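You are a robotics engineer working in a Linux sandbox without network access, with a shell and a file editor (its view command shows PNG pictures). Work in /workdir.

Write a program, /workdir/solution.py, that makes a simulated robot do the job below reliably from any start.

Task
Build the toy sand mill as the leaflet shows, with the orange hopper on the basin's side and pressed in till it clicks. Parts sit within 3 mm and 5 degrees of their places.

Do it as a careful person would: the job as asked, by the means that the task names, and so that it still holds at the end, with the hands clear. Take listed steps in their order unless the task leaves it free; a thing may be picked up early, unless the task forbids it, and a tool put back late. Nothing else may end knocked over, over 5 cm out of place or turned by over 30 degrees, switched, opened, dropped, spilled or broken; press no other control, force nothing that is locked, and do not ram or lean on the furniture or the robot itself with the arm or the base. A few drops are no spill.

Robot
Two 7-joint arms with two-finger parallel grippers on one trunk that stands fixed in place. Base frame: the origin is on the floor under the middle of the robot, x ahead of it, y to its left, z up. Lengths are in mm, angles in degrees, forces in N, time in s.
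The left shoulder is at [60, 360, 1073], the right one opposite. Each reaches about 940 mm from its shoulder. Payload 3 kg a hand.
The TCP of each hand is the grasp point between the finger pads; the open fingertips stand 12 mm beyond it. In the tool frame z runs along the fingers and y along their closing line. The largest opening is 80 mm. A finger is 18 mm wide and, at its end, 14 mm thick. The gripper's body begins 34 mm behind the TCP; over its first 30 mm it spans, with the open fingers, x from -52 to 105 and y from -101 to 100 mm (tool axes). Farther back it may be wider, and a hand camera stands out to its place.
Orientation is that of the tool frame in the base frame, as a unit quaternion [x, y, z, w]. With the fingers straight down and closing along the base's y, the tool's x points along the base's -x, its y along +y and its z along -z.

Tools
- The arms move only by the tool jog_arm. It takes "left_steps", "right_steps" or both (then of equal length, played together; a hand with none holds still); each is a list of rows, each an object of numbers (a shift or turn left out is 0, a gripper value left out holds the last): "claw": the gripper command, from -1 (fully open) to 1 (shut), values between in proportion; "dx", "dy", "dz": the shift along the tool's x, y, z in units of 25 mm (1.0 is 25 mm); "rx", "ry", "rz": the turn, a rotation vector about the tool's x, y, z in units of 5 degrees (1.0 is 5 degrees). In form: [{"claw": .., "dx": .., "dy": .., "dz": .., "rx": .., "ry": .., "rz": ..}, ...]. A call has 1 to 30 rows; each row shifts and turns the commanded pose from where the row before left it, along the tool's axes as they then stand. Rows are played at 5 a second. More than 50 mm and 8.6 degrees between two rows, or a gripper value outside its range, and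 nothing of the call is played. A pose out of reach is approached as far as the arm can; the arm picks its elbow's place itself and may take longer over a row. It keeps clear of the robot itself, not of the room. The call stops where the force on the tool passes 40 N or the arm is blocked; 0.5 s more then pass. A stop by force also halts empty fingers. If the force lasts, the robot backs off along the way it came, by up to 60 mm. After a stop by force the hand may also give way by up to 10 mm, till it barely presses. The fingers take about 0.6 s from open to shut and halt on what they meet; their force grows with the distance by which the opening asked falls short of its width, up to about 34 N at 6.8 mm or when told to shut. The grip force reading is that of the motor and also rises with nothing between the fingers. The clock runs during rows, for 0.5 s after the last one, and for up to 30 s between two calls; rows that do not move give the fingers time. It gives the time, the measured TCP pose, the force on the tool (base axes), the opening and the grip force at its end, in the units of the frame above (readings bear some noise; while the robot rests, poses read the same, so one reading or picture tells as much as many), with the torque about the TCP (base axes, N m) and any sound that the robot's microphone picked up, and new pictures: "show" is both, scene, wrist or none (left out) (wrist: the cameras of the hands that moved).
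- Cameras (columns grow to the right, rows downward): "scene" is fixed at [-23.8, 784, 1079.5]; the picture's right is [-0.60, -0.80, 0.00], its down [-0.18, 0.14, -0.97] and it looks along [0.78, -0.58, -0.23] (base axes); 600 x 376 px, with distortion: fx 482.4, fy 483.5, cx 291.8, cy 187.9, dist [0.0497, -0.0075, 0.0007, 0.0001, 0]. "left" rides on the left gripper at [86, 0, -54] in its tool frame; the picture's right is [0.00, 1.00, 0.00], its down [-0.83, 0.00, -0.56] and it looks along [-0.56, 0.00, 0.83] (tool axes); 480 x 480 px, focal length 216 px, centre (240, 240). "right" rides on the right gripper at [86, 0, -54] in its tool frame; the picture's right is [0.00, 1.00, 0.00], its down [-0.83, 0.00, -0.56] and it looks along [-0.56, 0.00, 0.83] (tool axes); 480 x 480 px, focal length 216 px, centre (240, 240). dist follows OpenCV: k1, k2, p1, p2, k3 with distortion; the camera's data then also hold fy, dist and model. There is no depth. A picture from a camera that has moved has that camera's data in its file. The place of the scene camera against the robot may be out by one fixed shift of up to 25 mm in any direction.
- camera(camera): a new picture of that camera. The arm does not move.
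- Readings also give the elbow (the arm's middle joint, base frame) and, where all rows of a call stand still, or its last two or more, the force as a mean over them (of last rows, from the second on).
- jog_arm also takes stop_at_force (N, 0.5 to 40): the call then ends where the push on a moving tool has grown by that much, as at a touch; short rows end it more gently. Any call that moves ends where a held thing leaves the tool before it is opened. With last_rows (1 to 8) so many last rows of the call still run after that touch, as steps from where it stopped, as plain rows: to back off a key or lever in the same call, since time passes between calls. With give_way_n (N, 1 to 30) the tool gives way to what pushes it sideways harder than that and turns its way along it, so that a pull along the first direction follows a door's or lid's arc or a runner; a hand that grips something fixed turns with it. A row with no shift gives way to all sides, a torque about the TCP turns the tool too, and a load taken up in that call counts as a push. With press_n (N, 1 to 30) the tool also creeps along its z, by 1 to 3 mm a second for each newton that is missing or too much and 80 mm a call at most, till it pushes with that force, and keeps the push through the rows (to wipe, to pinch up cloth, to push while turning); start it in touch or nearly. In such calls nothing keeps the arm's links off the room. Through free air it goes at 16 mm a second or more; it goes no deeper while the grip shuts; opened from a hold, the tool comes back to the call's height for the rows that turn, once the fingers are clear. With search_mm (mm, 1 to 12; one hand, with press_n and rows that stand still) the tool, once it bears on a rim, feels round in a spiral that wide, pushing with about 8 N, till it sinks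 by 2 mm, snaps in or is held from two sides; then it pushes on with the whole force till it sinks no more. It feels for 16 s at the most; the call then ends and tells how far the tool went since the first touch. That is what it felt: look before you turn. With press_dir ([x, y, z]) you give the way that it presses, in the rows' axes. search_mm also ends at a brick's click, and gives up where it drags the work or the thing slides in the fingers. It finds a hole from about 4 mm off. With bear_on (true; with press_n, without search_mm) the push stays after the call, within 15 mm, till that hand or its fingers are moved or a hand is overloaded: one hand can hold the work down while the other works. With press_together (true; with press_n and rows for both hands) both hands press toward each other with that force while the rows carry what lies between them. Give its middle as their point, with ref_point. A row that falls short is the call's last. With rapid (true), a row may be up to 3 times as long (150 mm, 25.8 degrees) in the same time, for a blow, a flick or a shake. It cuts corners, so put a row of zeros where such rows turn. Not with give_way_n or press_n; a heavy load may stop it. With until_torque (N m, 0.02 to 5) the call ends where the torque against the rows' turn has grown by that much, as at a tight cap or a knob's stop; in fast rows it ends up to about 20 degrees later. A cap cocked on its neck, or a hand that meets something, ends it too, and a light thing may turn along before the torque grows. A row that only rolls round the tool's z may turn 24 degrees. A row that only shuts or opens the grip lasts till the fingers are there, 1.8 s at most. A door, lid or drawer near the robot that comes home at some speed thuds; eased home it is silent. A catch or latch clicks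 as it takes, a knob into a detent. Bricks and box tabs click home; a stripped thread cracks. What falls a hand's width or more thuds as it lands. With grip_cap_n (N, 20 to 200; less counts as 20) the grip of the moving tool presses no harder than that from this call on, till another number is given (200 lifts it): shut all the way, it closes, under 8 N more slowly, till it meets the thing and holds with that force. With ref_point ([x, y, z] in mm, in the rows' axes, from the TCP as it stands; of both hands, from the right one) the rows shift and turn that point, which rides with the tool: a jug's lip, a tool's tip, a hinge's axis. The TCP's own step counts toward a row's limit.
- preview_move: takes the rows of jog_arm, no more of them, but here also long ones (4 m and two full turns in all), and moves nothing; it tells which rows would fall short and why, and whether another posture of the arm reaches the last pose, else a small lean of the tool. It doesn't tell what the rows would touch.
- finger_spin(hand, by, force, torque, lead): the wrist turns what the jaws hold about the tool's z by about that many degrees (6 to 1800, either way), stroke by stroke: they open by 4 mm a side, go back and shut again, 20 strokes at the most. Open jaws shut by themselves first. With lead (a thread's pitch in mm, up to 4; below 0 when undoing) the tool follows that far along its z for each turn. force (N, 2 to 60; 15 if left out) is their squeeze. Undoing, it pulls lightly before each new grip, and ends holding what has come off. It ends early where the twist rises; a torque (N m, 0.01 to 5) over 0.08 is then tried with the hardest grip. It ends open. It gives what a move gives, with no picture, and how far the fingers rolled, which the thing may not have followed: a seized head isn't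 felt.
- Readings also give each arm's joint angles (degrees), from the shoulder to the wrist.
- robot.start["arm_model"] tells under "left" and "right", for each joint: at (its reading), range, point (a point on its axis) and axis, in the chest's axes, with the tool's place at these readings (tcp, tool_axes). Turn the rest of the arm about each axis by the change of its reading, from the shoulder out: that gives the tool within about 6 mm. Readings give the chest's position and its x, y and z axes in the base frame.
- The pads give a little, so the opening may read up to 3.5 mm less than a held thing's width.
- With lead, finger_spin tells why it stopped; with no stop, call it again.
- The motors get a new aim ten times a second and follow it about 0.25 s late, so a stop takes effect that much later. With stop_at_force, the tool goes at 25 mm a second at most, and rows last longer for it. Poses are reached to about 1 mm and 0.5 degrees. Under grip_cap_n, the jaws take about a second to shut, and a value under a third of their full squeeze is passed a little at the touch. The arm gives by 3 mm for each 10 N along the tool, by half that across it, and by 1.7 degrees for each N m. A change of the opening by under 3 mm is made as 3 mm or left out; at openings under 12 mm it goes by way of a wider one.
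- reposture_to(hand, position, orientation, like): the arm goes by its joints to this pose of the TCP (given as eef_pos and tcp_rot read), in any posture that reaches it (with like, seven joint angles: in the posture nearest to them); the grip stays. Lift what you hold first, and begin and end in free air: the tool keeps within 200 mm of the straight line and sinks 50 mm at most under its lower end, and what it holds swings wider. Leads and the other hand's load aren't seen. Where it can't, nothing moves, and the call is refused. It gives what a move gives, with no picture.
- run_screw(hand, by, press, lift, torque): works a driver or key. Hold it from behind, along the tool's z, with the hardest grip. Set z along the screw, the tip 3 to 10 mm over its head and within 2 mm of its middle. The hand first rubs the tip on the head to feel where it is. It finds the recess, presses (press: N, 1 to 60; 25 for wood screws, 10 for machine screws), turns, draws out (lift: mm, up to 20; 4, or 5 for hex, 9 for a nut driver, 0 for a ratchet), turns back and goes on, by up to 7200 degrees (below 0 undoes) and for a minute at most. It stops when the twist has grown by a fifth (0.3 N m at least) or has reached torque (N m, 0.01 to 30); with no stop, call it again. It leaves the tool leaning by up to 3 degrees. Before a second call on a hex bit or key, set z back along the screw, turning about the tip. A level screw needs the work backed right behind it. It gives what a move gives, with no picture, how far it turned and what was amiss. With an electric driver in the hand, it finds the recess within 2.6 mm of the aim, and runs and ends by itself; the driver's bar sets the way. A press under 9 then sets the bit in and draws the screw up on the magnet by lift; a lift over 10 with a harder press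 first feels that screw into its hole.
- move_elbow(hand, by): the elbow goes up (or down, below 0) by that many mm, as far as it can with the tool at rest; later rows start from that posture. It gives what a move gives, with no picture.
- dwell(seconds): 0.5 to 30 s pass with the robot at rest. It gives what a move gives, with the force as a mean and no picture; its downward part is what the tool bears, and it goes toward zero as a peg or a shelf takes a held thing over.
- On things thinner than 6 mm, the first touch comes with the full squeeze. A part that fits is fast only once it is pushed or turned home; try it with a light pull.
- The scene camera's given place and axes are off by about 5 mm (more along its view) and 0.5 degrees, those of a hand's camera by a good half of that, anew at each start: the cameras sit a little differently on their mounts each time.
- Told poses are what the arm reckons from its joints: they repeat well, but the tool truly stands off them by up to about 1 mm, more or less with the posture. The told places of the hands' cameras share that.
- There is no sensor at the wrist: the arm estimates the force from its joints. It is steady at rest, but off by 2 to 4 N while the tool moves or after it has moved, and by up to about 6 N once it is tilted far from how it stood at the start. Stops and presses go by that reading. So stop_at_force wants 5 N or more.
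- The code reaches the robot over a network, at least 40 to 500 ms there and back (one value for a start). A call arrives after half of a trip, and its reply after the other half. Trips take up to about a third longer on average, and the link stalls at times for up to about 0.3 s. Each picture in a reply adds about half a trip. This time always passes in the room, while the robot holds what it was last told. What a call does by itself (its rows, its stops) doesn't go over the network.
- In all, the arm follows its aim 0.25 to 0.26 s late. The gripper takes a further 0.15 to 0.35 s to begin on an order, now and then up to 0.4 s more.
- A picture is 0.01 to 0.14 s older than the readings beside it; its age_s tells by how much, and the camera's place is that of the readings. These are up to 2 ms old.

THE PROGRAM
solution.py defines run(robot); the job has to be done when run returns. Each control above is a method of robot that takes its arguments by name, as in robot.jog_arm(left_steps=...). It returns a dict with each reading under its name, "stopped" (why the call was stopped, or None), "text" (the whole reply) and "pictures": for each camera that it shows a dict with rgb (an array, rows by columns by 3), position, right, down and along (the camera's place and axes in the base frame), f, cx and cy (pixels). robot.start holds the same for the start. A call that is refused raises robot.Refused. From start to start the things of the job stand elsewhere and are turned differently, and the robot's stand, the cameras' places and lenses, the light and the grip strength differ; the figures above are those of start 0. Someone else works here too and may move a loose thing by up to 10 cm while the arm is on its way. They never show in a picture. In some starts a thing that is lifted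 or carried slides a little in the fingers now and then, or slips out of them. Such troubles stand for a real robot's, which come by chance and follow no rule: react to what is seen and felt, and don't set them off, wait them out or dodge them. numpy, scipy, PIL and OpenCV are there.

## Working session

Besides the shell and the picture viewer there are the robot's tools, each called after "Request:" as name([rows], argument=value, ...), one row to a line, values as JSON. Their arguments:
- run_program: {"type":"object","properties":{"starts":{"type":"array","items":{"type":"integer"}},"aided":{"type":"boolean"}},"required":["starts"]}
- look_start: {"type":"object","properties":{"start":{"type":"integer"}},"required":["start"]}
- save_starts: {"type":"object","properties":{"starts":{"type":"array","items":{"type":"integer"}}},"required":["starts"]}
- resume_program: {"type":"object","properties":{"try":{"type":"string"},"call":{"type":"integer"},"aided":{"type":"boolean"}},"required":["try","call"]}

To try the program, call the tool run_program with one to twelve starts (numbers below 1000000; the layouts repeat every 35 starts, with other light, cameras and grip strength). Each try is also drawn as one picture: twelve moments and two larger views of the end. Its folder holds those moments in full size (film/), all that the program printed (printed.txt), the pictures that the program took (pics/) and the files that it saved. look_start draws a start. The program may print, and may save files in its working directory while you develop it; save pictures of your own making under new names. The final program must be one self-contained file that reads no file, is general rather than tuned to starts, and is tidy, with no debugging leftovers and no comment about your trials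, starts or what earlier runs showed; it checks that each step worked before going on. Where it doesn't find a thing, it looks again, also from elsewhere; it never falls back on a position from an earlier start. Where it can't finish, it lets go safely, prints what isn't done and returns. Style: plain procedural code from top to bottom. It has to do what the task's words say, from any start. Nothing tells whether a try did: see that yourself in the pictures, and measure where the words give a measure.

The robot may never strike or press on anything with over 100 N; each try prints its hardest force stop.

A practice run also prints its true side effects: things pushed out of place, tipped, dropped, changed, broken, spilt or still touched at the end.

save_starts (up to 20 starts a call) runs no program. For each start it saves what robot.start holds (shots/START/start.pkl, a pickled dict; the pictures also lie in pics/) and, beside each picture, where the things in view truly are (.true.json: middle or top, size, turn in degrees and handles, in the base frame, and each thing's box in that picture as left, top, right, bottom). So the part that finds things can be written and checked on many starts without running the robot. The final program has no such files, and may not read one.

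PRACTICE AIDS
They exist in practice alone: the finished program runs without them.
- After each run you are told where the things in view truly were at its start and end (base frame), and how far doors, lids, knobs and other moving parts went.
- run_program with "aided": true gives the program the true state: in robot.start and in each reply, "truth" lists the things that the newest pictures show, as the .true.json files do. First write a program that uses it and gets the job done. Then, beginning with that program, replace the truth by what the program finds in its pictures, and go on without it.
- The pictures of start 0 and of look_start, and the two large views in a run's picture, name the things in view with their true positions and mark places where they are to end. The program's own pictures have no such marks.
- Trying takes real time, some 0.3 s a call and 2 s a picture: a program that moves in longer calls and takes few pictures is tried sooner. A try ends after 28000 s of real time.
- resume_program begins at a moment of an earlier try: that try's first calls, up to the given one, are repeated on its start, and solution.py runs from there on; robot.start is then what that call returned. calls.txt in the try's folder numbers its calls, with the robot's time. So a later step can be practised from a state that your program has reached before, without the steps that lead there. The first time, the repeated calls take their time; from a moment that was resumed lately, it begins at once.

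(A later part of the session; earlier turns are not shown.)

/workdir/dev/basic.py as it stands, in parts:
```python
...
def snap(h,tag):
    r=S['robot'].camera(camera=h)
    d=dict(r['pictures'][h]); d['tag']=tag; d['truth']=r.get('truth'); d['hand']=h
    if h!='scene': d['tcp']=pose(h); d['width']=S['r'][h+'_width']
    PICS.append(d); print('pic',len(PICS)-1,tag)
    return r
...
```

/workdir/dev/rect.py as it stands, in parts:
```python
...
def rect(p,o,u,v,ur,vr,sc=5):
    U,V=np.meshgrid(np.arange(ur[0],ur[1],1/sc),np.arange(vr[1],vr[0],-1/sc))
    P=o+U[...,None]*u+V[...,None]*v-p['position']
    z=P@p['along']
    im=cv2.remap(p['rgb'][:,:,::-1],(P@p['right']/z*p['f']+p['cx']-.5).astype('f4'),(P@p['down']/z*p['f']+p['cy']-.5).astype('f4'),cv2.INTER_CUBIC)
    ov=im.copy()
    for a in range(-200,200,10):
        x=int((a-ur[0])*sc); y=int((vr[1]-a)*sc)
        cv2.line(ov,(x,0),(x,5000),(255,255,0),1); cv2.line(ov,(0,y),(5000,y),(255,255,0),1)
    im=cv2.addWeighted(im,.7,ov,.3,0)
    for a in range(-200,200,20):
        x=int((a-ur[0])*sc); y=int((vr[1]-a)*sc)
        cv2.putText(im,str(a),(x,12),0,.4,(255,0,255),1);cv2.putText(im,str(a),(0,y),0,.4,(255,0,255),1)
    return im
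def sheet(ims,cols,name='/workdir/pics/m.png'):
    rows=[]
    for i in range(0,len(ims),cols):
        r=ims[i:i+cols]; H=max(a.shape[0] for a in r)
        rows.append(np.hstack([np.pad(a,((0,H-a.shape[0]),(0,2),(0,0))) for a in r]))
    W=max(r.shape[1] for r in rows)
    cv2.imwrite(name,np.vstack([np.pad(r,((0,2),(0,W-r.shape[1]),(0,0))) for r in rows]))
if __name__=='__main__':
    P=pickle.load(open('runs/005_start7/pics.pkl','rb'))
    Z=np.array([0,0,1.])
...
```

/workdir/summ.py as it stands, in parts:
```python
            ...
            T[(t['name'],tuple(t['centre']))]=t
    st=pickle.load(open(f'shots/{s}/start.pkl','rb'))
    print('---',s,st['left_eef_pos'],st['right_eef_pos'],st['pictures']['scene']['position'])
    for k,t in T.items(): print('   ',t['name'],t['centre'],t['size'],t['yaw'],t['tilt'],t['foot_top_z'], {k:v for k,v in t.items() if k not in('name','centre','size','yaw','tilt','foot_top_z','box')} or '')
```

```bash
cd /workdir; mkdir -p src; cat > src/00_head.py <<'E'
"""Builds the toy sand mill in the order of its leaflet.

The parts are found by fitting shape models to the hand cameras' pictures. Each one is gripped,
measured in the fingers, lined up over its place, pushed home and checked before the next one.
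Lengths are in mm; a pose is a 4 x 4 matrix in the robot's base frame unless said otherwise.
"""
import functools
import itertools

import cv2
import numpy as np
from scipy.spatial import ConvexHull
from scipy.spatial.transform import Rotation

HANDS = ("left", "right")
SIDE = {"left": 1, "right": -1}
OTHER = {"left": "right", "right": "left"}
UP = np.array([0.0, 0.0, 1.0])


# ---------------------------------------------------------------- poses

def shift(x=0.0, y=0.0, z=0.0):
    pose = np.eye(4)
    pose[:3, 3] = x, y, z
    return pose


def turn(axis, degrees):
    i, j = {"x": (1, 2), "y": (2, 0), "z": (0, 1)}[axis]
    c, s = np.cos(np.radians(degrees)), np.sin(np.radians(degrees))
    pose = np.eye(4)
    pose[i, i], pose[i, j], pose[j, i], pose[j, j] = c, -s, s, c
    return pose


def twist(vector):
    """The pose of a shift followed by a rotation vector in radians."""
    pose = shift(*vector[:3])
    pose[:3, :3] = cv2.Rodrigues(np.array(vector[3:], float))[0]
    return pose


def inverse(pose):
    result = np.eye(4)
    result[:3, :3] = pose[:3, :3].T
    result[:3, 3] = -pose[:3, :3].T @ pose[:3, 3]
    return result


def carry(pose, points):
    return np.asarray(points, float) @ pose[:3, :3].T + pose[:3, 3]


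def rotvec(pose):
    return Rotation.from_matrix(pose[:3, :3]).as_rotvec()


def norm(vectors):
    return np.linalg.norm(vectors, axis=-1)


def unit(vectors):
    return vectors / (norm(vectors)[..., None] + 1e-9)


def bearing(vector):
    return float(np.degrees(np.arctan2(vector[1], vector[0])))


def angle_between(a, b):
    return float(np.degrees(np.arccos(np.clip(a @ b, -1, 1))))


def gap(a, b):
    """The distance and the angle in degrees between two poses."""
    cosine = (np.sum(a[:3, :3] * b[:3, :3]) - 1) / 2
    return float(norm(a[:3, 3] - b[:3, 3])), float(np.degrees(np.arccos(np.clip(cosine, -1, 1))))


def blend(a, b, share):
    pose = a @ twist([0, 0, 0, *(share * rotvec(inverse(a) @ b))])
    pose[:3, 3] = a[:3, 3] + share * (b[:3, 3] - a[:3, 3])
    return pose


def raised(pose, by):
    return shift(z=by) @ pose


def hand_pose(position, yaw, lean=0.0):
    """Fingers down and the camera looking along yaw; lean swings the fingertips that way."""
    return shift(*position) @ turn("z", yaw) @ turn("y", 180 - lean)


E
cat > dev/shapes_param.py <<'E'
DIM=dict(bx0=-49.,bx1=40.,bw=50.,bz=14.,px=17.,py=29.,pr=4.5,ph=11.,pc=1.5,nx0=38.,nx1=118.,nw=50.,nz=20.,nr=14.,nt=3.,
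 fl=26.,ft=8.,fb=60.,fg=84.,sw=4.5,sd=12.,sc=2.,
 wr=38.,ww=18.,wt=1.5,dr=26.,dw=18.,dt=2.,ar=3.5,al=36.,
 gl=49.,gw=21.,gh=52.,gt=12.,gy=37.,gx=26.,h1=24.,r1=12.5,h2=-33.,r2=10.6,
 o0=12.,oz0=12.,o1=26.,oz1=36.,o2=29.,oz2=54.,oi=26.,o0b=13.,
 s0=22.,s1=23.,sz1=9.,s2=29.,sz2=12.,si=22.,sk=6.5,sz3=34.,
 k0=10.,kz=22.,kp=3.,kh=86.,kx=26.,kz0=62.,kz1=85.,kt=1.,
 tx=9.,tz=12.,ty=9.5,tz0=-9.,ty0=9.5)
def box(x0,x1,y0,y1,z0,z1): return np.array(list(itertools.product((x0,x1),(y0,y1),(z0,z1))),float)
def ring(radius,z,x=0.,y=0.,count=24):
    a=(np.arange(count)+.5)*2*np.pi/count
    return np.c_[x+radius*np.cos(a),y+radius*np.sin(a),np.full(count,float(z))]
def lathe(profile,x=0.,y=0.,count=24): return np.vstack([ring(r,z,x,y,count) for r,z in profile])
def rounded(x0,x1,w,r,z):
    p=ring(r,z,count=20)
    return p+np.c_[np.where(p[:,0]>0,x1-r,x0+r),np.sign(p[:,1])*(w-r),0*p[:,0]]
def pieces(kind,d=DIM):
    import types; d=types.SimpleNamespace(**d)
    def peg(x,y,z): return lathe([(d.pr,z),(d.pr,z+d.ph-d.pc),(d.pr-d.pc,z+d.ph)],x,y,12)
    if kind=='base':
        S=[box(d.bx0,d.bx1,-d.bw,d.bw,0,d.bz),np.vstack([rounded(d.nx0,d.nx1,d.nw,d.nr,d.nz),rounded(d.nx0+d.nt,d.nx1-d.nt,d.nw-d.nt,d.nr-d.nt,0)])]+[peg(x,y,d.bz) for x in(-d.px,d.px) for y in(-d.py,d.py)]
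        return [(s,'yellow') for s in S],[]
    if kind in('blue','green'):
        h=d.fb if kind=='blue' else d.fg
        post=np.array([(x,y,z) for x,z in[(d.sw,h-d.sd),(d.fl,h-d.sd),(d.fl,h),(d.sw+d.sc,h),(d.sw,h-d.sc)] for y in(-d.ft,d.ft)])
        S=[box(-d.fl,d.fl,-d.ft,d.ft,0,h-d.sd),post,post*[-1,1,1],peg(-d.px,0,h),peg(d.px,0,h)]
        return [(s,kind) for s in S],[]
    if kind=='wheel':
        S=[carry(turn('y',a),box(-d.wr,d.wr,-d.ww,d.ww,-d.wt,d.wt)) for a in(0,60,120)]
        S+=[carry(turn('x',a),lathe([(d.dr,d.dw-d.dt),(d.dr,d.dw)])) for a in(90,-90)]
        return [(s,'red') for s in S]+[(carry(turn('x',90),lathe([(d.ar,-d.al),(d.ar,d.al)],count=12)),'white')],[]
    if kind=='bridge':
        leg=box(-d.gx,d.gx,d.gw,d.gy,0,d.gh)
        return [(s,'white') for s in(box(-d.gl,d.gl,-d.gw,d.gw,d.gh-d.gt,d.gh),leg,leg*[1,-1,1])],[(ring(d.r1,d.gh,d.h1),1),(ring(d.r2,d.gh,d.h2),1)]
    if kind=='hopper':
        return [(lathe([(d.o0,0),(d.o0,d.oz0)]),'orange'),(lathe([(d.o0b,d.oz0),(d.o1,d.oz1),(d.o2,d.oz2)],count=36),'orange')],[(ring(d.oi,d.oz2,count=36),1)]
    if kind=='strainer':
        return [(s,'purple') for s in(lathe([(d.s0,0),(d.s1,d.sz1)]),lathe([(d.s2,d.sz1),(d.s2,d.sz2)],count=36),lathe([(d.sk,d.sz2),(d.sk,d.sz3)],count=16))],[(ring(d.si,d.sz2,count=36),1)]
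    if kind=='flag':
        pen=np.array([(x,y,z) for x,z in[(0,d.kz0),(0,d.kz1),(d.kx,(d.kz0+d.kz1)/2)] for y in(-d.kt,d.kt)])
        return [(lathe([(d.k0,0),(d.k0,d.kz)],count=20),'black'),(lathe([(d.kp,d.kz),(d.kp,d.kh)],count=12),'black'),(pen,'pink')],[]
def build(kind,d=DIM):
    P,rims=pieces(kind,d)
    planes=[];E=[];off=0
    for k,(V,col) in enumerate(P):
        hull=ConvexHull(V);eq=hull.equations
        planes.append(eq[np.unique(eq.round(3),axis=0,return_index=True)[1]])
        for i,(sx,nb) in enumerate(zip(hull.simplices,hull.neighbors)):
            for m,j in enumerate(nb):
                if j>i and eq[i,:3]@eq[j,:3]<.9999:
                    a,b=np.delete(sx,m); E.append((a+off,b+off,eq[i,:3],eq[j,:3],eq[i,:3]@eq[j,:3]<.5,k,col))
        off+=len(V)
    for V,s in rims:
        for a in range(len(V)): E.append((a+off,(a+1)%len(V)+off,UP*s,UP*s,True,-1,P[0][1]))
        off+=len(V)
    V=np.vstack([p for p,_ in P]+[p for p,_ in rims])
    rows=[]
    for a,b,n1,n2,sh,k,col in E:
        n=max(1,round(norm(V[a]-V[b])/2.5))
        for f in (np.arange(n)+.5)/n:
            p=V[a]+f*(V[b]-V[a])
            if any(m!=k and (pl[:,:3]@p+pl[:,3]).max()<.3 for m,pl in enumerate(planes)) and k>=0: continue
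            rows.append((p,unit(V[b]-V[a]),n1,n2,sh,COLOURS.index(col),a,b,f))
    m=dict(zip(('edge','along','face_a','face_b','sharp','edge_colour','ia','ib','fr'),map(np.array,zip(*rows))))
    m.update(planes=np.vstack(planes),first=np.cumsum([0]+[len(p) for p in planes[:-1]]),corners=V)
    m['middle']=(V.min(0)+V.max(0))/2; m['radius']=norm(V-m['middle']).max()
    return m
def verts(kind,d):
    P,rims=pieces(kind,d); return np.vstack([p for p,_ in P]+[p for p,_ in rims])
E
cat > dev/vis0.py <<'E'
HUES = {"red": (-8, 8, 0.5), "orange": (6, 29, 0.55), "yellow": (31, 57, 0.52), "lime": (59, 82, 0.45),
        "green": (105, 155, 0.36), "blue": (200, 235, 0.4), "purple": (250, 292, 0.33), "pink": (-45, -9, 0.3)}
COLOURS = [*HUES, "black", "white"]
def nominal_mount(hand):
    return shift(86, -SIDE[hand], -54) @ turn("y", -34.2) @ turn("z", 90)
def ramp(values, middle, half):
    return np.clip(0.5 + (values - middle) / (2 * half), 0, 1)
def colour_maps(rgb):
    hue, saturation, value = cv2.split(cv2.cvtColor(rgb, cv2.COLOR_RGB2HSV))
    saturation = saturation * value / (value + 6)
    maps = []
    for low, high, least in HUES.values():
        off = np.abs((hue - (low + high) / 2 + 180) % 360 - 180)
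        maps.append((1 - ramp(off, (high - low) / 2, 2)) * ramp(saturation, least, 0.1))
    plain = 1 - np.max(maps, axis=0)
    dark = 1 - ramp(value, 55, 20)
    maps += [dark * (1-ramp(saturation*(value+6),22,8)), plain * (1 - dark)]
    return (np.array(maps) * 255).astype(np.uint8)
def make_view(p,hand,width,wb):
    told=shift(*p['position']); told[:3,:3]=Rotation.from_matrix(np.c_[p['right'],p['down'],p['along']]).as_matrix()
    rgb=cv2.GaussianBlur((p['rgb']/wb).astype(np.float32),(0,0),0.7)
    return dict(hand=hand,tool=told@inverse(nominal_mount(hand)),width=width,rgb=rgb,maps=colour_maps(rgb),f=p['f'],centre=np.array([p['cx'],p['cy']])-.5)
def project(view,points):
    c=carry(inverse(view['camera']),points)
    return c[...,:2]/np.maximum(c[...,2:],1)*view['f']+view['centre']
def sample(image,uv):
    uv=uv.astype(np.float32); m=uv.reshape(len(uv),-1,2)
    return cv2.remap(image,m[...,0],m[...,1],cv2.INTER_LINEAR,borderMode=cv2.BORDER_REPLICATE).reshape(uv.shape[:-1]+image.shape[2:])
def first_hit(shape,pose,eye,points):
    back=inverse(pose); e=carry(back,eye); rays=carry(back,points)-e
    hit=np.full(len(rays),np.inf)
    to=shape['middle']-e
    near=norm(np.cross(unit(rays),to))<shape['radius']
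    if near.any():
        n=shape['planes'][:,:3]; rate=rays[near]@n.T+1e-9
        t=-(n@e+shape['planes'][:,3]+.2)/rate
        enter=np.maximum.reduceat(np.where(rate<0,t,0),shape['first'],axis=1)
        leave=np.minimum.reduceat(np.where(rate>0,t,np.inf),shape['first'],axis=1)
        hit[near]=np.where(enter<leave,enter,np.inf).min(axis=1)
    return hit
FINGER=[box(-10,10,-2,15,-10,13),np.vstack([box(-10,10,7,17,-10,-9),box(-12,12,24,44,-36,-34)]),box(-14,14,12,62,-40,-26)]
def free_mask(view):
    m=np.full(view['rgb'].shape[:2],255,np.uint8)
    for s in(1,-1):
        for V in FINGER:
            uv=project(view,carry(view['tool'],(V+[0,view['width']/2,0])*[1,s,1]))
            cv2.fillConvexPoly(m,cv2.convexHull(uv.round().astype(np.int32)),0)
    m[int(project(view,carry(view['tool'],[0,0,-26]))[1]):]=0
    m[:3]=0;m[:,:3]=0;m[:,-3:]=0
    return m
def visible_edges(view,thing,things):
    sh=thing['shape'];pose=thing['pose'];eye=view['camera'][:3,3]
    to=carry(inverse(pose),eye)-sh['edge']
    a=np.sum(to*sh['face_a'],1)/norm(to);b=np.sum(to*sh['face_b'],1)/norm(to)
    outline=(a>0)!=(b>0)
    idx=np.flatnonzero(outline|(sh['sharp']&(a>.12)&(b>.12)))
    P=carry(pose,sh['edge'][idx]);uv=project(view,P)
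    ok=sample(view['free'],uv)>250
    for t in things:
        if ok.any(): ok[ok]=first_hit(t['shape'],t['pose'],eye,P[ok])>.995
    idx,P,uv=idx[ok],P[ok],uv[ok]
    R=pose[:3,:3]
    tan=unit(project(view,P+sh['along'][idx]@R.T*.2)-uv); nrm=tan[:,::-1]*[1,-1]
    out=project(view,P+(sh['face_a'][idx]+sh['face_b'][idx])@R.T*.2)-uv
    nrm*=np.where(np.sum(out*nrm,1)<0,-1,1)[:,None]
    def rays(d): return carry(view['camera'],np.c_[(uv+d*nrm-view['centre'])/view['f'],np.ones(len(uv))])
    outer=outline[idx]&np.isinf(first_hit(sh,pose,eye,rays(2.)))
    keep=outer|np.isfinite(first_hit(sh,pose,eye,rays(3.))+first_hit(sh,pose,eye,rays(-3.)))
    return idx[keep],P[keep],uv[keep],nrm[keep],outer[keep]
def match_edges(view,thing,things,reach):
    idx,P,uv,nrm,outer=visible_edges(view,thing,things)
    if len(idx)==0: return idx,P,uv,nrm,np.zeros(0),outer
    s=np.arange(-reach-2,reach+2.1,.5)
    at=uv[:,None]+s[:,None]*nrm[:,None]; tan=(nrm[:,::-1]*[1,-1])[:,None]
    prof=(sample(view['rgb'],at-.7*tan)+sample(view['rgb'],at+.7*tan))/2
    g=norm(prof[:,5:-3]-prof[:,3:-5])
    col=thing['shape']['edge_colour'][idx]
    mem=np.zeros(at.shape[:2])
    for c in np.unique(col): mem[col==c]=sample(view['maps'][c],at[col==c])/255
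    ins,outs=mem[:,:-8],mem[:,8:]
    gate=np.where((outer&(col!=COLOURS.index('white')))[:,None],ins*(1.05-outs),np.maximum(ins,outs))
    gate*=sample(view['free'],at[:,4:-4])>250
    peak=np.zeros(g.shape,bool);peak[:,1:-1]=(g[:,1:-1]>=g[:,:-2])&(g[:,1:-1]>g[:,2:])
    s=s[4:-4]
    sc=np.sqrt(g)*gate*peak*np.exp(-.5*(s/reach)**2)
    k=np.clip(sc.argmax(1),1,len(s)-2);r=np.arange(len(k))
    l,m,h=g[r,k-1],g[r,k],g[r,k+1]
    off=s[k]+np.clip(.25*(h-l)/np.maximum(2*m-l-h,1e-6),-.5,.5)
    w=ramp(m*gate[r,k]*peak[r,k],8,5)
    return idx,P,uv+off[:,None]*nrm,nrm,w,outer
E
cat > dev/fitdims.py <<'E'
import pickle,sys,json
for f in('src/00_head.py','dev/shapes_param.py','dev/vis0.py'): exec(open(f).read())
sys.path.insert(0,'dev'); from rect import sheet
np.set_printoptions(suppress=True,precision=2,linewidth=200)
import os
if os.path.exists('dev/dim.json'): DIM.update(json.load(open('dev/dim.json')))
KIND={'yellow':'base','blue':'blue','green':'green','red':'wheel','white':'bridge','orange':'hopper','purple':'strainer','pink':'flag'}
def from_truth(t,z0):
    k=KIND[t['name'].split()[0]]
    return dict(kind=k,pose=shift(*t['centre'][:2],z0)@turn('z',t['yaw'])@{'base':shift(-34.5),'flag':shift(-8),'wheel':shift(z=33.66)}.get(k,np.eye(4)),true=t)
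RUNS=[]
for r,s in(('005_start7',7),('006_start4',4),('006_start6',6),('006_start11',11)):
    P=pickle.load(open(f'runs/{r}/pics.pkl','rb')); st=pickle.load(open(f'shots/{s}/start.pkl','rb'))
    wb={h:np.median(st['pictures'][h]['rgb'][430:].reshape(-1,3),0)*[1.02,1,.97] for h in HANDS}; wb={h:w/w.mean() for h,w in wb.items()}
    T=[t for t in P[-1]['truth'] if t['name'].split()[0] in KIND]; z0=T[0]['foot_top_z'][0]
    if s!=7: P=[p for i,p in enumerate(P) if i%6!=0]
    RUNS.append(dict(s=s,z0=z0,zt=z0,things=[from_truth(t,z0) for t in T],views=[make_view(p,p['hand'],80,wb[p['hand']]) for p in P],mount={h:nominal_mount(h) for h in HANDS}))
    for v in RUNS[-1]['views']: v['err']=np.zeros(6)
names=list(DIM); D0=dict(DIM); ND=len(names)
VS=np.array([.5,.5,.5,.0015,.0015,.0015])
for it,reach in enumerate([10,8,6,5,4,4,3,3,2.5,2.5]):
    SH={k:build(k,DIM) for k in KIND.values()}
    dV={}
    for k,sh in SH.items():
        V=verts(k,DIM); d=np.stack([(verts(k,{**DIM,n:DIM[n]+.01})-V)/.01 for n in names],-1)
        dV[k]=d[sh['ia']]*(1-sh['fr'])[:,None,None]+d[sh['ib']]*sh['fr'][:,None,None]
    N=ND
    for R in RUNS: R['o']=N; N+=13+3*len(R['things'])+6*len(R['views'])
    H=np.zeros((N,N));b=np.zeros(N);res=[]
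    for R in RUNS:
        o=R['o']
        for t in R['things']: t['shape']=SH[t['kind']]
        for vi,v in enumerate(R['views']):
            v['camera']=v['tool']@twist(v['err'])@R['mount'][v['hand']]; v['free']=free_mask(v); v['m']=[]
            ov=o+13+3*len(R['things'])+6*vi
            H[ov+np.arange(6),ov+np.arange(6)]+=1/VS**2; b[ov:ov+6]+=v['err']/VS**2
            for ti,t in enumerate(R['things']):
                dist=norm(t['pose'][:3,3]-v['camera'][:3,3])
                if dist>300: continue
                idx,P,q,n,w,outer=match_edges(v,t,R['things'],reach)
                if len(idx)<10: continue
                c=carry(inverse(v['camera']),P); r=np.sum(n*(project(v,P)-q),1)
                v['m'].append((t,project(v,P),q,w,outer))
                gc=np.c_[n,-np.sum(n*c[:,:2],1)/c[:,2]]*(v['f']/c[:,2:]); g=gc@v['camera'][:3,:3].T
                gt=g@v['tool'][:3,:3]; pt=carry(inverse(v['tool']),P)
                J=np.c_[np.einsum('ni,nik->nk',g@t['pose'][:3,:3],dV[t['kind']][idx]),g[:,2],-gc,-np.cross(c,gc),g[:,:2],np.cross(P-t['pose'][:3,3],g)[:,2],-gt,-np.cross(pt,gt)]
                cols=np.r_[np.arange(ND),o,o+1+6*HANDS.index(v['hand'])+np.arange(6),o+13+3*ti+np.arange(3),ov+np.arange(6)]
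                res.append(r[w>.5]); w=w/(1+(r/(reach/4))**2)
                H[np.ix_(cols,cols)]+=J.T@(J*w[:,None]); b[cols]+=J.T@(w*r)
        for ti,t in enumerate(R['things']):
            if t['kind'] in('hopper','strainer'): H[o+15+3*ti,o+15+3*ti]+=1e12
    H+=np.eye(N)*1e-2; H[:ND,:ND]+=np.eye(ND)*(1e6 if it<1 else 3)
    x=-np.linalg.solve(H,b)
    for n,d in zip(names,x): DIM[n]+=d
    for R in RUNS:
        o=R['o']; R['z0']+=x[o]
        for i,h in enumerate(HANDS): R['mount'][h]=R['mount'][h]@twist(x[o+1+6*i:o+7+6*i])
        for ti,t in enumerate(R['things']):
            d=x[o+13+3*ti:][:3]; t['pose']=shift(d[0],d[1],x[o])@t['pose']@turn('z',np.degrees(d[2]))
        for vi,v in enumerate(R['views']): v['err']+=x[o+13+3*len(R['things'])+6*vi:][:6]
    res=np.concatenate(res); print(it,len(res),np.median(abs(res)).round(3))
print({n:round(float(v),2) for n,v in DIM.items()})
for R in RUNS:
    print(R['s'],'z0',round(R['z0']-R['zt'],2),[np.r_[(R['mount'][h]-nominal_mount(h))[:3,3],np.degrees(rotvec(inverse(nominal_mount(h))@R['mount'][h]))] for h in HANDS],'view err',np.std([v['err'] for v in R['views']],0)*[1,1,1,57,57,57])
    print('  ',[(t['kind'],*(carry(t['pose'],t['shape']['middle'])[:2]-t['true']['centre'][:2]).round(1).tolist(),round(bearing(t['pose'][:3,0])-t['true']['yaw'],1)) for t in R['things']])
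ims=[]
for k in KIND.values():
    C=[(len(uv)/norm(t['pose'][:3,3]-v['camera'][:3,3])*(1-abs(uv.mean(0)-[240,200]).max()/400),v['tool'][2,2]>-.95,v,uv,q,w,outer) for R in RUNS for v in R['views'] for t,uv,q,w,outer in v['m'] if t['kind']==k]
    for tilt in(0,1):
        _,_,v,uv,q,w,outer=max([c for c in C if c[1]==tilt],key=lambda c:c[0])
        c=(uv.min(0)+uv.max(0))/2; sc=400/(np.ptp(uv,axis=0).max()+16)
        im=cv2.warpAffine(v['rgb'][:,:,::-1],np.array([[sc,0,200-sc*c[0]],[0,sc,200-sc*c[1]]]),(400,400),flags=cv2.INTER_CUBIC).clip(0,255); im=(255*(im/255)**.75).astype('u1')
        for p,ou in zip((uv-c)*sc+200,outer): cv2.circle(im,tuple(p.round().astype(int).tolist()),1,(255,255,0) if ou else (255,0,255),-1)
        ims.append(im[::-1,::-1])
sheet(ims,4)
pickle.dump([dict(s=R['s'],mount=R['mount'],z0=R['z0'],zt=R['zt'],med={h:np.median([v['rgb'][280:430] for v in R['views'] if v['hand']==h],0) for h in HANDS}) for R in RUNS],open('dev/cal.pkl','wb'))
json.dump(DIM,open('dev/dim_out.json','w'))
E
time python3 dev/fitdims.py
```

```text
0 73447 2.433
1 74226 1.051
2 73568 0.488
3 73298 0.395
4 73618 0.346
5 73952 0.32
6 73233 0.296
7 73615 0.284
8 72913 0.273
9 72896 0.264
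{'bx0': -51.42, 'bx1': 39.19, 'bw': 49.58, 'bz': 12.11, 'px': 16.0, 'py': 29.01, 'pr': 3.86, 'ph': 10.98, 'pc': 0.72, 'nx0': 38.26, 'nx1': 114.51, 'nw': 49.74, 'nz': 17.66, 'nr': 10.21, 'nt': 2.07, 'fl': 25.66, 'ft': 7.68, 'fb': 59.32, 'fg': 83.14, 'sw': 4.33, 'sd': 11.6, 'sc': 1.16, 'wr': 37.52, 'ww': 17.38, 'wt': 1.23, 'dr': 26.96, 'dw': 17.89, 'dt': 3.1, 'ar': 3.71, 'al': 35.24, 'gl': 48.67, 'gw': 20.98, 'gh': 51.39, 'gt': 13.61, 'gy': 36.87, 'gx': 28.24, 'h1': 24.59, 'r1': 12.44, 'h2': -31.48, 'r2': 10.37, 'o0': 11.3, 'oz0': 12.0, 'o1': 27.49, 'oz1': 35.26, 'o2': 29.0, 'oz2': 53.76, 'oi': 25.75, 'o0b': 15.09, 's0': 24.62, 's1': 23.05, 'sz1': 11.55, 's2': 28.92, 'sz2': 12.26, 'si': 21.87, 'sk': 7.21, 'sz3': 31.51, 'k0': 9.67, 'kz': 24.47, 'kp': 2.24, 'kh': 84.8, 'kx': 25.67, 'kz0': 60.89, 'kz1': 84.09, 'kt': 0.97, 'tx': 9.0, 'tz': 12.0, 'ty': 9.5, 'tz0': -9.0, 'ty0': 9.5}
7 z0 -4.77 [array([ 0.57, -0.16,  8.11,  0.18, -0.05, -0.11]), array([ 1.69, -0.17,  3.9 ,  0.03, -0.34,  0.35])] view err [0.29 0.32 0.37 0.07 0.08 0.05]
   [('base', 0.9, -0.1, -0.1), ('blue', 0.1, -0.4, -0.2), ('blue', -0.1, 0.2, -0.2), ('wheel', 0.7, -0.8, 0.2), ('green', 0.1, -0.5, -0.4), ('green', 0.8, -0.0, -0.1), ('wheel', -0.2, -0.2, -0.4), ('bridge', -0.2, -0.6, 0.3), ('strainer', 0.0, 0.3, 0.0), ('flag', 0.5, 0.4, -0.4), ('hopper', 1.4, -0.8, -0.0)]
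4 z0 0.82 [array([ 0.07,  2.3 , -3.36, -0.25,  0.04,  0.1 ]), array([-1.73,  0.14,  2.98,  0.07, -0.11,  0.21])] view err [0.34 0.3  0.46 0.06 0.04 0.05]
   [('base', 0.1, 0.3, -0.1), ('blue', 0.3, 0.4, -0.2), ('blue', 1.0, 0.5, 0.3), ('wheel', 0.6, 0.3, 0.3), ('green', 0.4, 0.3, -0.1), ('green', 0.2, -0.4, 0.6), ('wheel', -0.1, 0.0, 0.2), ('bridge', 0.5, -0.4, 0.2), ('strainer', 0.2, 0.0, 0.0), ('flag', 0.9, 1.0, 0.2), ('hopper', -0.3, 0.7, 0.0)]
6 z0 0.91 [array([-0.07,  3.03, -0.61, -0.08,  0.24, -0.27]), array([ 1.45, -0.72, -2.73,  0.06, -0.03, -0.17])] view err [0.25 0.32 0.23 0.06 0.06 0.06]
   [('base', 0.2, -0.4, -0.4), ('blue', 0.1, 0.4, 0.4), ('blue', -0.6, 1.2, -0.2), ('wheel', -0.8, 0.6, 0.2), ('green', 0.1, 0.2, -0.2), ('green', 0.3, 0.5, 0.4), ('wheel', -0.1, 0.6, 0.0), ('bridge', 0.8, 0.1, -0.4), ('strainer', 0.8, 0.3, -0.0), ('flag', 0.0, 0.3, 0.0), ('hopper', -0.7, 0.6, 0.0)]
11 z0 0.8 [array([-0.63,  2.45, -1.09, -0.  , -0.02,  0.1 ]), array([ 2.5 ,  0.72, -4.3 , -0.22, -0.26, -0.02])] view err [0.36 0.3  0.44 0.05 0.05 0.05]
   [('base', -0.6, -0.4, -0.1), ('blue', -0.7, -0.5, 0.1), ('blue', -0.6, -1.1, 1.3), ('wheel', -0.2, -0.3, 0.2), ('green', -0.9, -0.6, -0.1), ('green', -0.3, -1.2, 0.6), ('wheel', -1.1, -0.2, 0.2), ('bridge', -0.3, -1.9, -0.4), ('strainer', 0.0, 0.0, 0.0), ('flag', -0.3, -1.2, 0.1), ('hopper', -0.6, -0.9, -0.0)]
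real	0m17.877s
user	0m29.220s
sys	0m0.780s
```

View /workdir/pics/m.png

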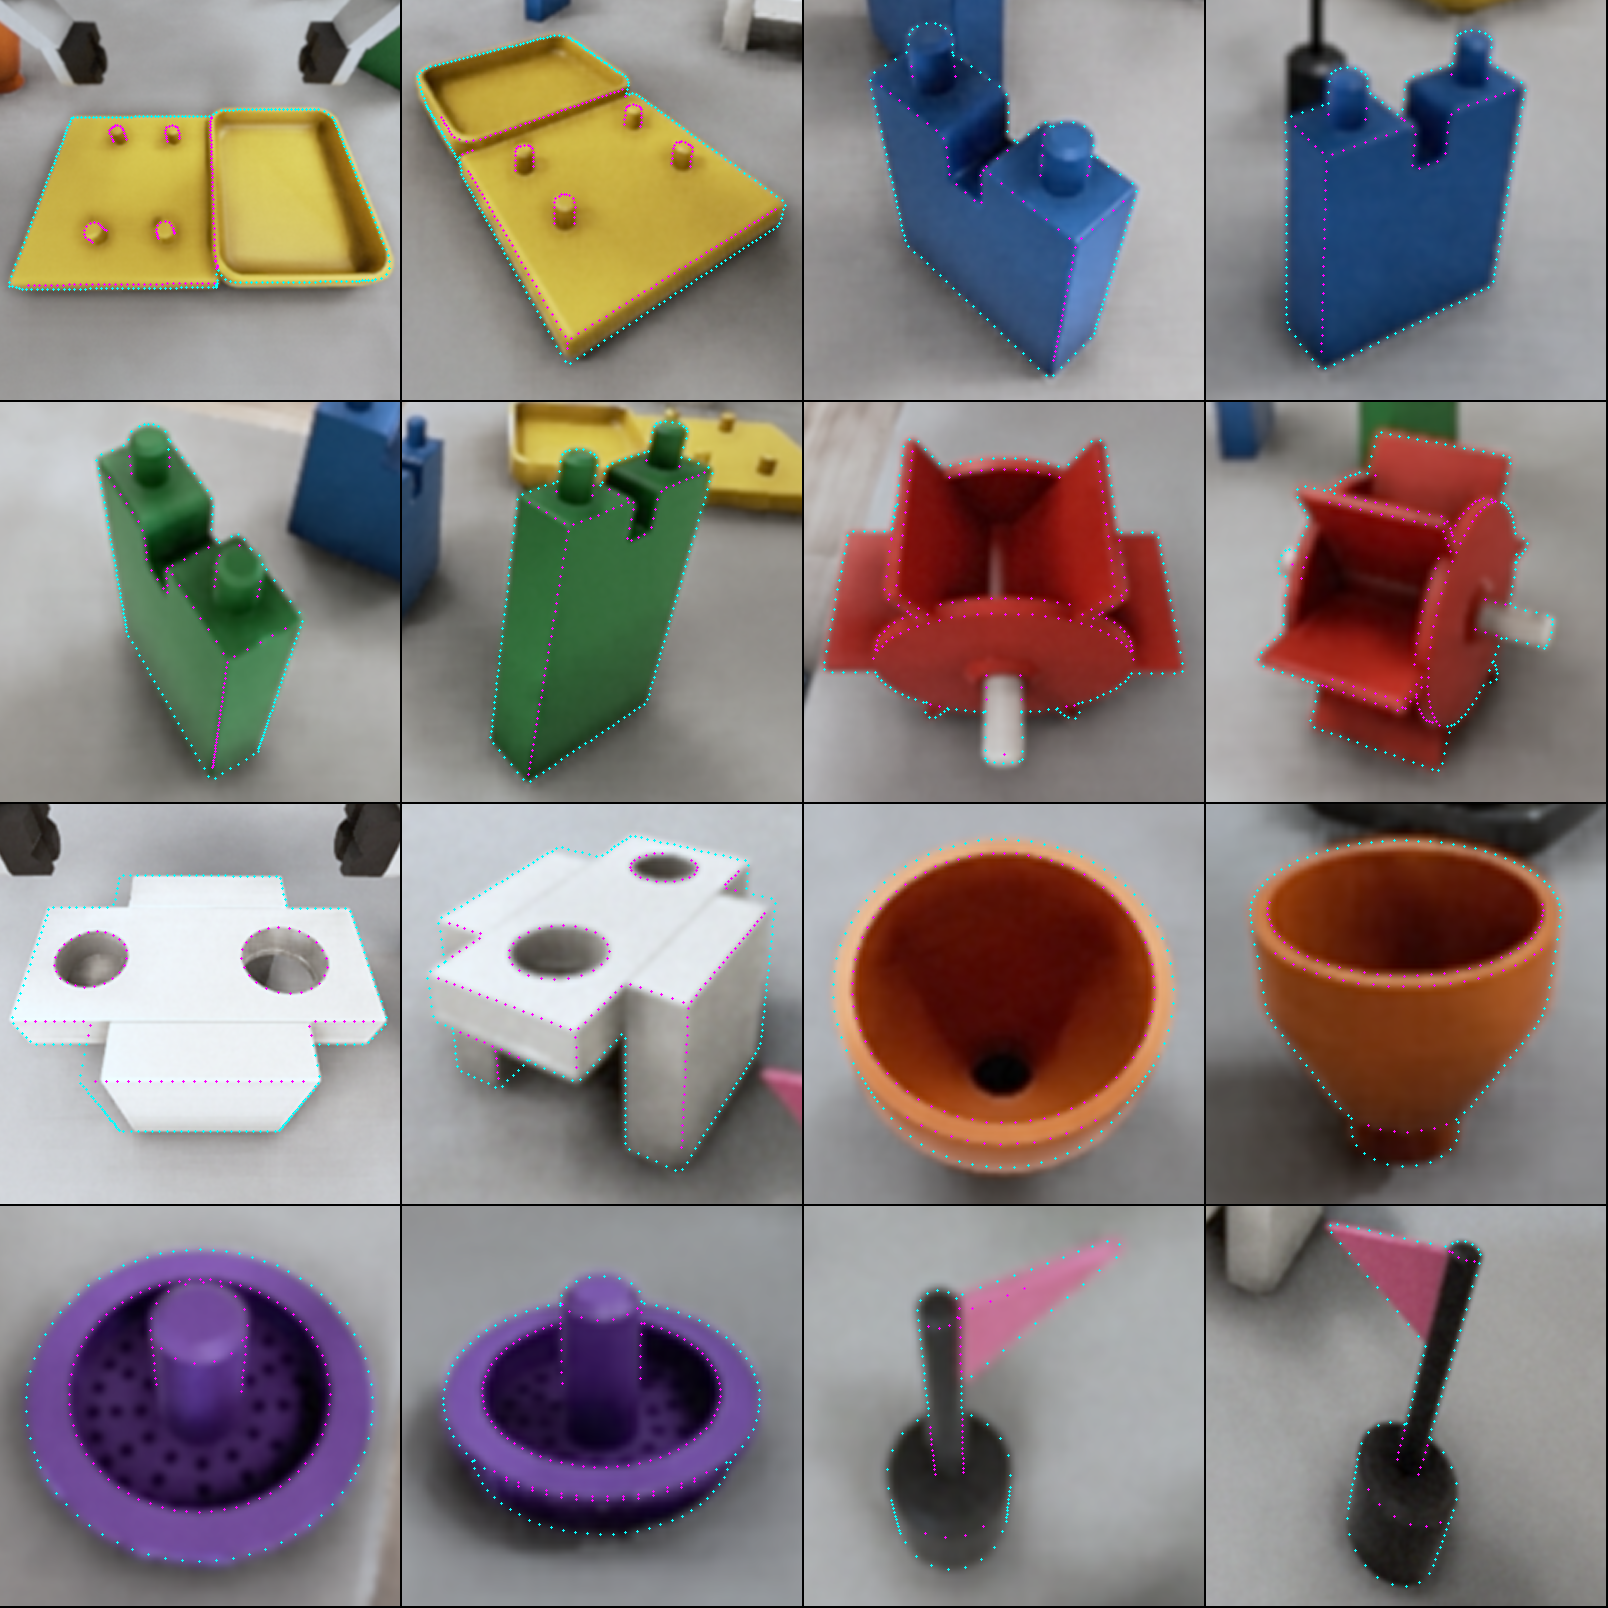

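```bash
cd /workdir; python3 - <<'E'
import json
s=open('dev/shapes_param.py').read()
s=s.replace("box(-d.gl,d.gl,","box(-d.gl0,d.gl,").replace("gl=49.,","gl=47.,gl0=51.,ni=3.,hr=7.,hw=20.,o3=29.,oz3=42.,")
s=s.replace("return [(s,'yellow') for s in S],[]","return [(s,'yellow') for s in S],[(rounded(d.nx0+d.ni,d.nx1-d.ni,d.nw-d.ni,d.nr-d.ni,d.nz),1)]")
s=s.replace("        return [(s,'red') for s in S]","        S+=[carry(turn('x',a),lathe([(d.hr,d.dw),(d.hr,d.hw)],count=12)) for a in(90,-90)]\n        return [(s,'red') for s in S]")
s=s.replace("(d.o1,d.oz1),(d.o2,d.oz2)","(d.o1,d.oz1),(d.o2,d.oz2)")
open('dev/shapes_param.py','w').write(s)
d=json.load(open('dev/dim_out.json')); d.update(gl=47,gl0=51,gx=26,h1=22.5,h2=-33.5,o1=28.8,oz1=38,sz1=11.5,sz2=14,sz3=33.5,s0=24.5,s1=24.5)
json.dump(d,open('dev/dim.json','w'))
s=open('dev/fitdims.py').read()
s=s.replace("    H+=np.eye(N)*1e-2;","    o=RUNS[0]['o']; H[o,o]+=1e5; b[o]+=1e5*(RUNS[0]['z0']-RUNS[0]['zt']-.8)\n    H+=np.eye(N)*1e-2;").replace("'wheel':shift(z=33.66)","'wheel':shift(z=33.3),'bridge':shift(2)").replace("1e6 if it<1","1e7 if it<3")
open('dev/fitdims.py','w').write(s)
E
time python3 dev/fitdims.py | tail -10; python3 - <<'E'
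import pickle,cv2,numpy as np,sys
sys.path.insert(0,'dev'); from rect import sheet
m=cv2.imread('pics/m.png')
C=pickle.load(open('dev/cal.pkl','rb'))
ims=[m[804:1206],m[1206:,:804]]
for c in C[1:3]:
    im=c['med']['left'][:80,90:170,::-1]; im=(255*(im.clip(0,255)/255)**.6).astype('u1'); ims[1]=np.hstack([ims[1],cv2.resize(im,(402,402),interpolation=cv2.INTER_CUBIC)])
sheet(ims,1)
E
```

```text
9 76251 0.264
{'bx0': -51.43, 'bx1': 39.13, 'bw': 49.57, 'bz': 12.03, 'px': 16.0, 'py': 28.99, 'pr': 3.86, 'ph': 11.0, 'pc': 0.7, 'nx0': 37.42, 'nx1': 114.73, 'nw': 49.78, 'nz': 17.85, 'nr': 11.32, 'nt': 2.03, 'fl': 25.67, 'ft': 7.7, 'fb': 59.19, 'fg': 83.0, 'sw': 4.33, 'sd': 11.58, 'sc': 1.16, 'wr': 37.57, 'ww': 17.39, 'wt': 1.23, 'dr': 26.99, 'dw': 17.91, 'dt': 3.09, 'ar': 3.73, 'al': 35.23, 'gl': 46.05, 'gl0': 52.05, 'ni': 2.44, 'hr': 5.69, 'hw': 20.24, 'o3': 29.0, 'oz3': 42.0, 'gw': 21.01, 'gh': 51.2, 'gt': 13.57, 'gy': 36.93, 'gx': 25.9, 'h1': 22.02, 'r1': 12.46, 'h2': -34.07, 'r2': 10.39, 'o0': 11.46, 'oz0': 11.75, 'o1': 27.59, 'oz1': 35.21, 'o2': 29.01, 'oz2': 53.52, 'oi': 25.76, 'o0b': 15.12, 's0': 24.81, 's1': 24.64, 'sz1': 11.45, 's2': 28.99, 'sz2': 12.02, 'si': 21.91, 'sk': 7.23, 'sz3': 31.31, 'k0': 9.68, 'kz': 24.33, 'kp': 2.24, 'kh': 84.65, 'kx': 25.7, 'kz0': 60.74, 'kz1': 83.96, 'kt': 0.97, 'tx': 9.0, 'tz': 12.0, 'ty': 9.5, 'tz0': -9.0, 'ty0': 9.5}
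7 z0 0.8 [array([ 0.63, -0.16,  2.58,  0.2 , -0.04, -0.1 ]), array([ 1.83, -0.17, -1.45, -0.02, -0.34,  0.35])] view err [0.3  0.3  0.32 0.06 0.07 0.05]
   [('base', 0.9, -0.1, -0.2), ('blue', 0.2, -0.4, -0.2), ('blue', -0.1, 0.2, -0.2), ('wheel', 0.6, -0.8, 0.2), ('green', -0.0, -0.6, -0.4), ('green', 0.8, -0.1, -0.1), ('wheel', -0.3, -0.2, -0.4), ('bridge', -0.3, -0.1, 0.3), ('strainer', -0.1, 0.2, 0.0), ('flag', 0.4, 0.4, -0.4), ('hopper', 1.4, -0.8, 0.0)]
4 z0 0.97 [array([ 0.05,  2.05, -3.45, -0.23,  0.08,  0.07]), array([-1.74,  0.56,  2.33,  0.15, -0.23,  0.29])] view err [0.41 0.37 0.72 0.06 0.06 0.06]
   [('base', 0.0, -0.5, 0.0), ('blue', 0.2, -0.1, -0.1), ('blue', 0.8, 0.1, 0.5), ('wheel', 0.6, 0.1, 0.4), ('green', 0.2, 0.6, -0.2), ('green', 0.5, -0.5, 0.5), ('wheel', 0.0, -0.1, 0.1), ('bridge', 0.2, -0.6, 0.3), ('strainer', 0.3, 0.9, 0.0), ('flag', 0.9, 0.5, 0.1), ('hopper', -0.3, 0.5, 0.0)]
6 z0 1.09 [array([-0.05,  3.11, -0.53, -0.1 ,  0.23, -0.27]), array([ 1.53, -0.64, -2.74,  0.04, -0.06, -0.15])] view err [0.22 0.27 0.17 0.05 0.05 0.05]
   [('base', 0.1, -0.4, -0.4), ('blue', 0.2, 0.5, 0.4), ('blue', -0.6, 1.0, -0.2), ('wheel', -0.7, 0.6, 0.1), ('green', 0.2, 0.3, -0.2), ('green', 0.2, 0.5, 0.4), ('wheel', -0.1, 0.7, -0.0), ('bridge', 0.2, 0.3, -0.4), ('strainer', 0.7, 0.2, 0.0), ('flag', -0.1, 0.3, -0.1), ('hopper', -0.7, 0.5, -0.0)]
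11 z0 1.05 [array([-0.62,  2.42, -1.11, -0.01, -0.01,  0.1 ]), array([ 2.51,  0.71, -4.41, -0.21, -0.25, -0.01])] view err [0.37 0.29 0.47 0.05 0.05 0.05]
   [('base', -0.8, -0.4, 0.0), ('blue', -0.8, -0.3, 0.1), ('blue', -0.9, -0.9, 1.5), ('wheel', -0.2, -0.4, 0.2), ('green', -1.0, -0.6, -0.1), ('green', -0.3, -1.1, 0.5), ('wheel', -1.0, -0.2, 0.2), ('bridge', -0.0, -1.5, -0.4), ('strainer', 0.0, 0.0, 0.0), ('flag', -0.3, -1.2, 0.1), ('hopper', -0.6, -0.9, -0.0)]
real	0m19.162s
user	0m31.407s
sys	0m0.776s
```

View /workdir/pics/m.png

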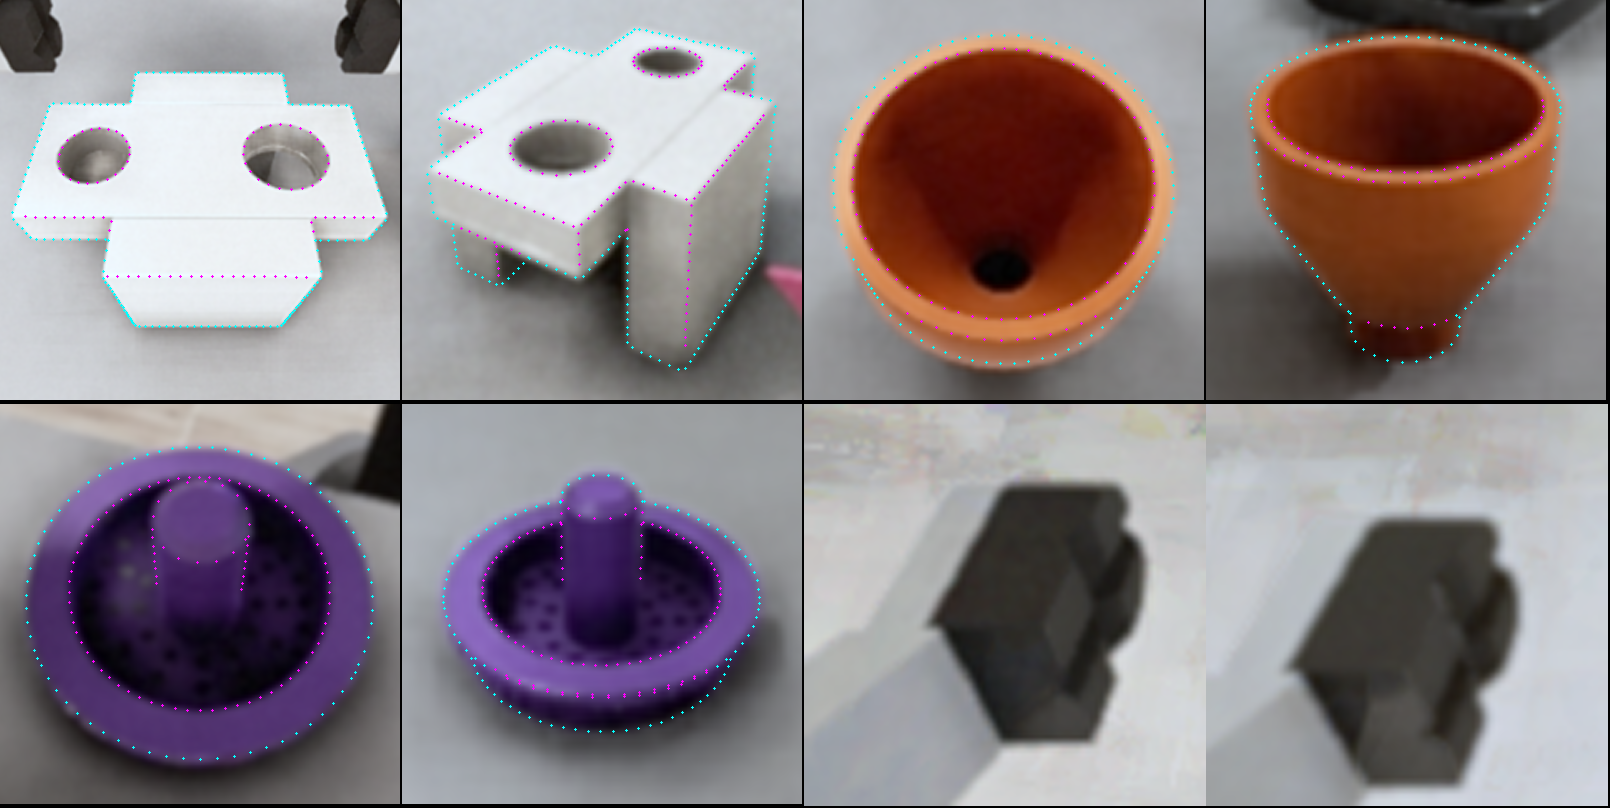

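```bash
cd /workdir; cat > dev/fing.py <<'E'
import pickle,sys,json
for f in('src/00_head.py','dev/shapes_param.py','dev/vis0.py'): exec(open(f).read())
np.set_printoptions(suppress=True,precision=2,linewidth=200)
C=pickle.load(open('dev/cal.pkl','rb'))
# (point, outward direction)
E=[((9,y,12),(0,0,1)) for y in(3,5,7)]+[((9,9.5,z),(0,1,0)) for z in(-5,0,5,9)]+[((x,9.5,-9),(0,1,0)) for x in(6,0,-6)]+[((-9,y,-9),(0,0,-1)) for y in(4,7)]
A=[]
for c in C:
  for h in HANDS:
    im=np.zeros((480,480),'f4'); im[280:430]=c['med'][h].mean(2)
    v=dict(camera=c['mount'][h],f=215.9,centre=np.array([239.5,239.5]))
    for s in(1,-1):
        o=[]
        for p,d in E:
            t=np.arange(-4,4.01,.02); P=((np.array(p)+[0,40,0])+t[:,None]*d)*[1,s,1]
            pr=cv2.remap(im,*project(v,P).astype('f4').T[:,None],cv2.INTER_CUBIC)[0]
            from scipy.ndimage import gaussian_filter1d as G
            o.append(t[G(pr,15,order=1).argmax()])
        print(c['s'],h,s,np.array(o)); A.append(o)
A=np.array(A)[4:]
print(A.mean(0),A.std(0))
E
python3 dev/fing.py
```

```text
7 left 1 [-3.2  -3.14 -3.14 -0.2  -0.18 -0.34 -0.66  3.22 -1.76 -1.48 -3.06 -3.02]
7 left -1 [-3.06 -3.06 -2.92 -0.08 -0.16 -0.12 -0.44 -3.66 -3.66  0.   -3.18 -2.96]
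7 right 1 [-2.86 -2.84 -2.72 -0.56 -0.6  -0.54 -0.74  2.8  -1.6   1.12 -3.52 -3.52]
7 right -1 [-2.74 -2.62 -2.6  -0.24 -0.22 -0.26 -0.48  3.46 -3.58 -0.96 -3.58 -3.58]
4 left 1 [-2.44 -2.34 -2.2  -0.2  -0.26 -0.4  -0.58 -2.18 -0.54  1.72 -3.68 -3.66]
4 left -1 [-2.02 -2.02 -2.16 -0.12 -0.12 -0.18 -0.12 -2.5  -2.94 -3.36 -3.68 -3.66]
4 right 1 [-3.18 -3.18 -3.16 -0.2  -0.24 -0.3  -0.7  -3.64 -3.64 -3.52 -3.12 -3.08]
4 right -1 [-3.28 -3.28 -3.28 -0.38 -0.44 -0.5  -0.22  2.44 -3.66 -1.26 -3.16 -2.98]
6 left 1 [-3.36 -3.32 -3.3  -0.06 -0.2  -0.34 -0.52 -3.58 -3.54 -3.32 -3.32 -3.36]
6 left -1 [-3.26 -3.2  -3.24 -0.22 -0.3  -0.32 -0.84 -3.64 -3.58 -0.44 -3.44 -3.38]
6 right 1 [-3.06 -2.94 -2.94 -0.18 -0.18 -0.3  -1.12 -3.64 -3.62 -0.52 -3.48 -3.46]
6 right -1 [-3.08 -3.04 -3.06 -0.34 -0.32 -0.36 -0.76 -3.66 -3.62 -0.92 -3.48 -3.48]
11 left 1 [-3.36 -3.38 -3.36 -0.32 -0.34 -0.42 -0.24 -3.56 -3.56  1.04 -3.26 -3.2 ]
11 left -1 [-3.4  -3.36 -3.32 -0.16 -0.3  -0.36 -1.   -3.58 -3.58  0.08 -3.2  -3.08]
11 right 1 [-2.82 -2.72 -2.8  -0.12 -0.12 -0.24 -0.52 -3.64 -0.24 -0.52 -3.52 -3.52]
11 right -1 [-3.3  -3.02 -2.86 -0.14 -0.38 -0.34 -0.72 -2.22 -3.72 -1.   -3.4  -3.28]
[-3.05 -2.98 -2.97 -0.2  -0.27 -0.34 -0.61 -2.78 -3.02 -1.   -3.39 -3.35] [0.41 0.41 0.4  0.09 0.1  0.08 0.3  1.67 1.19 1.6  0.18 0.22]
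```

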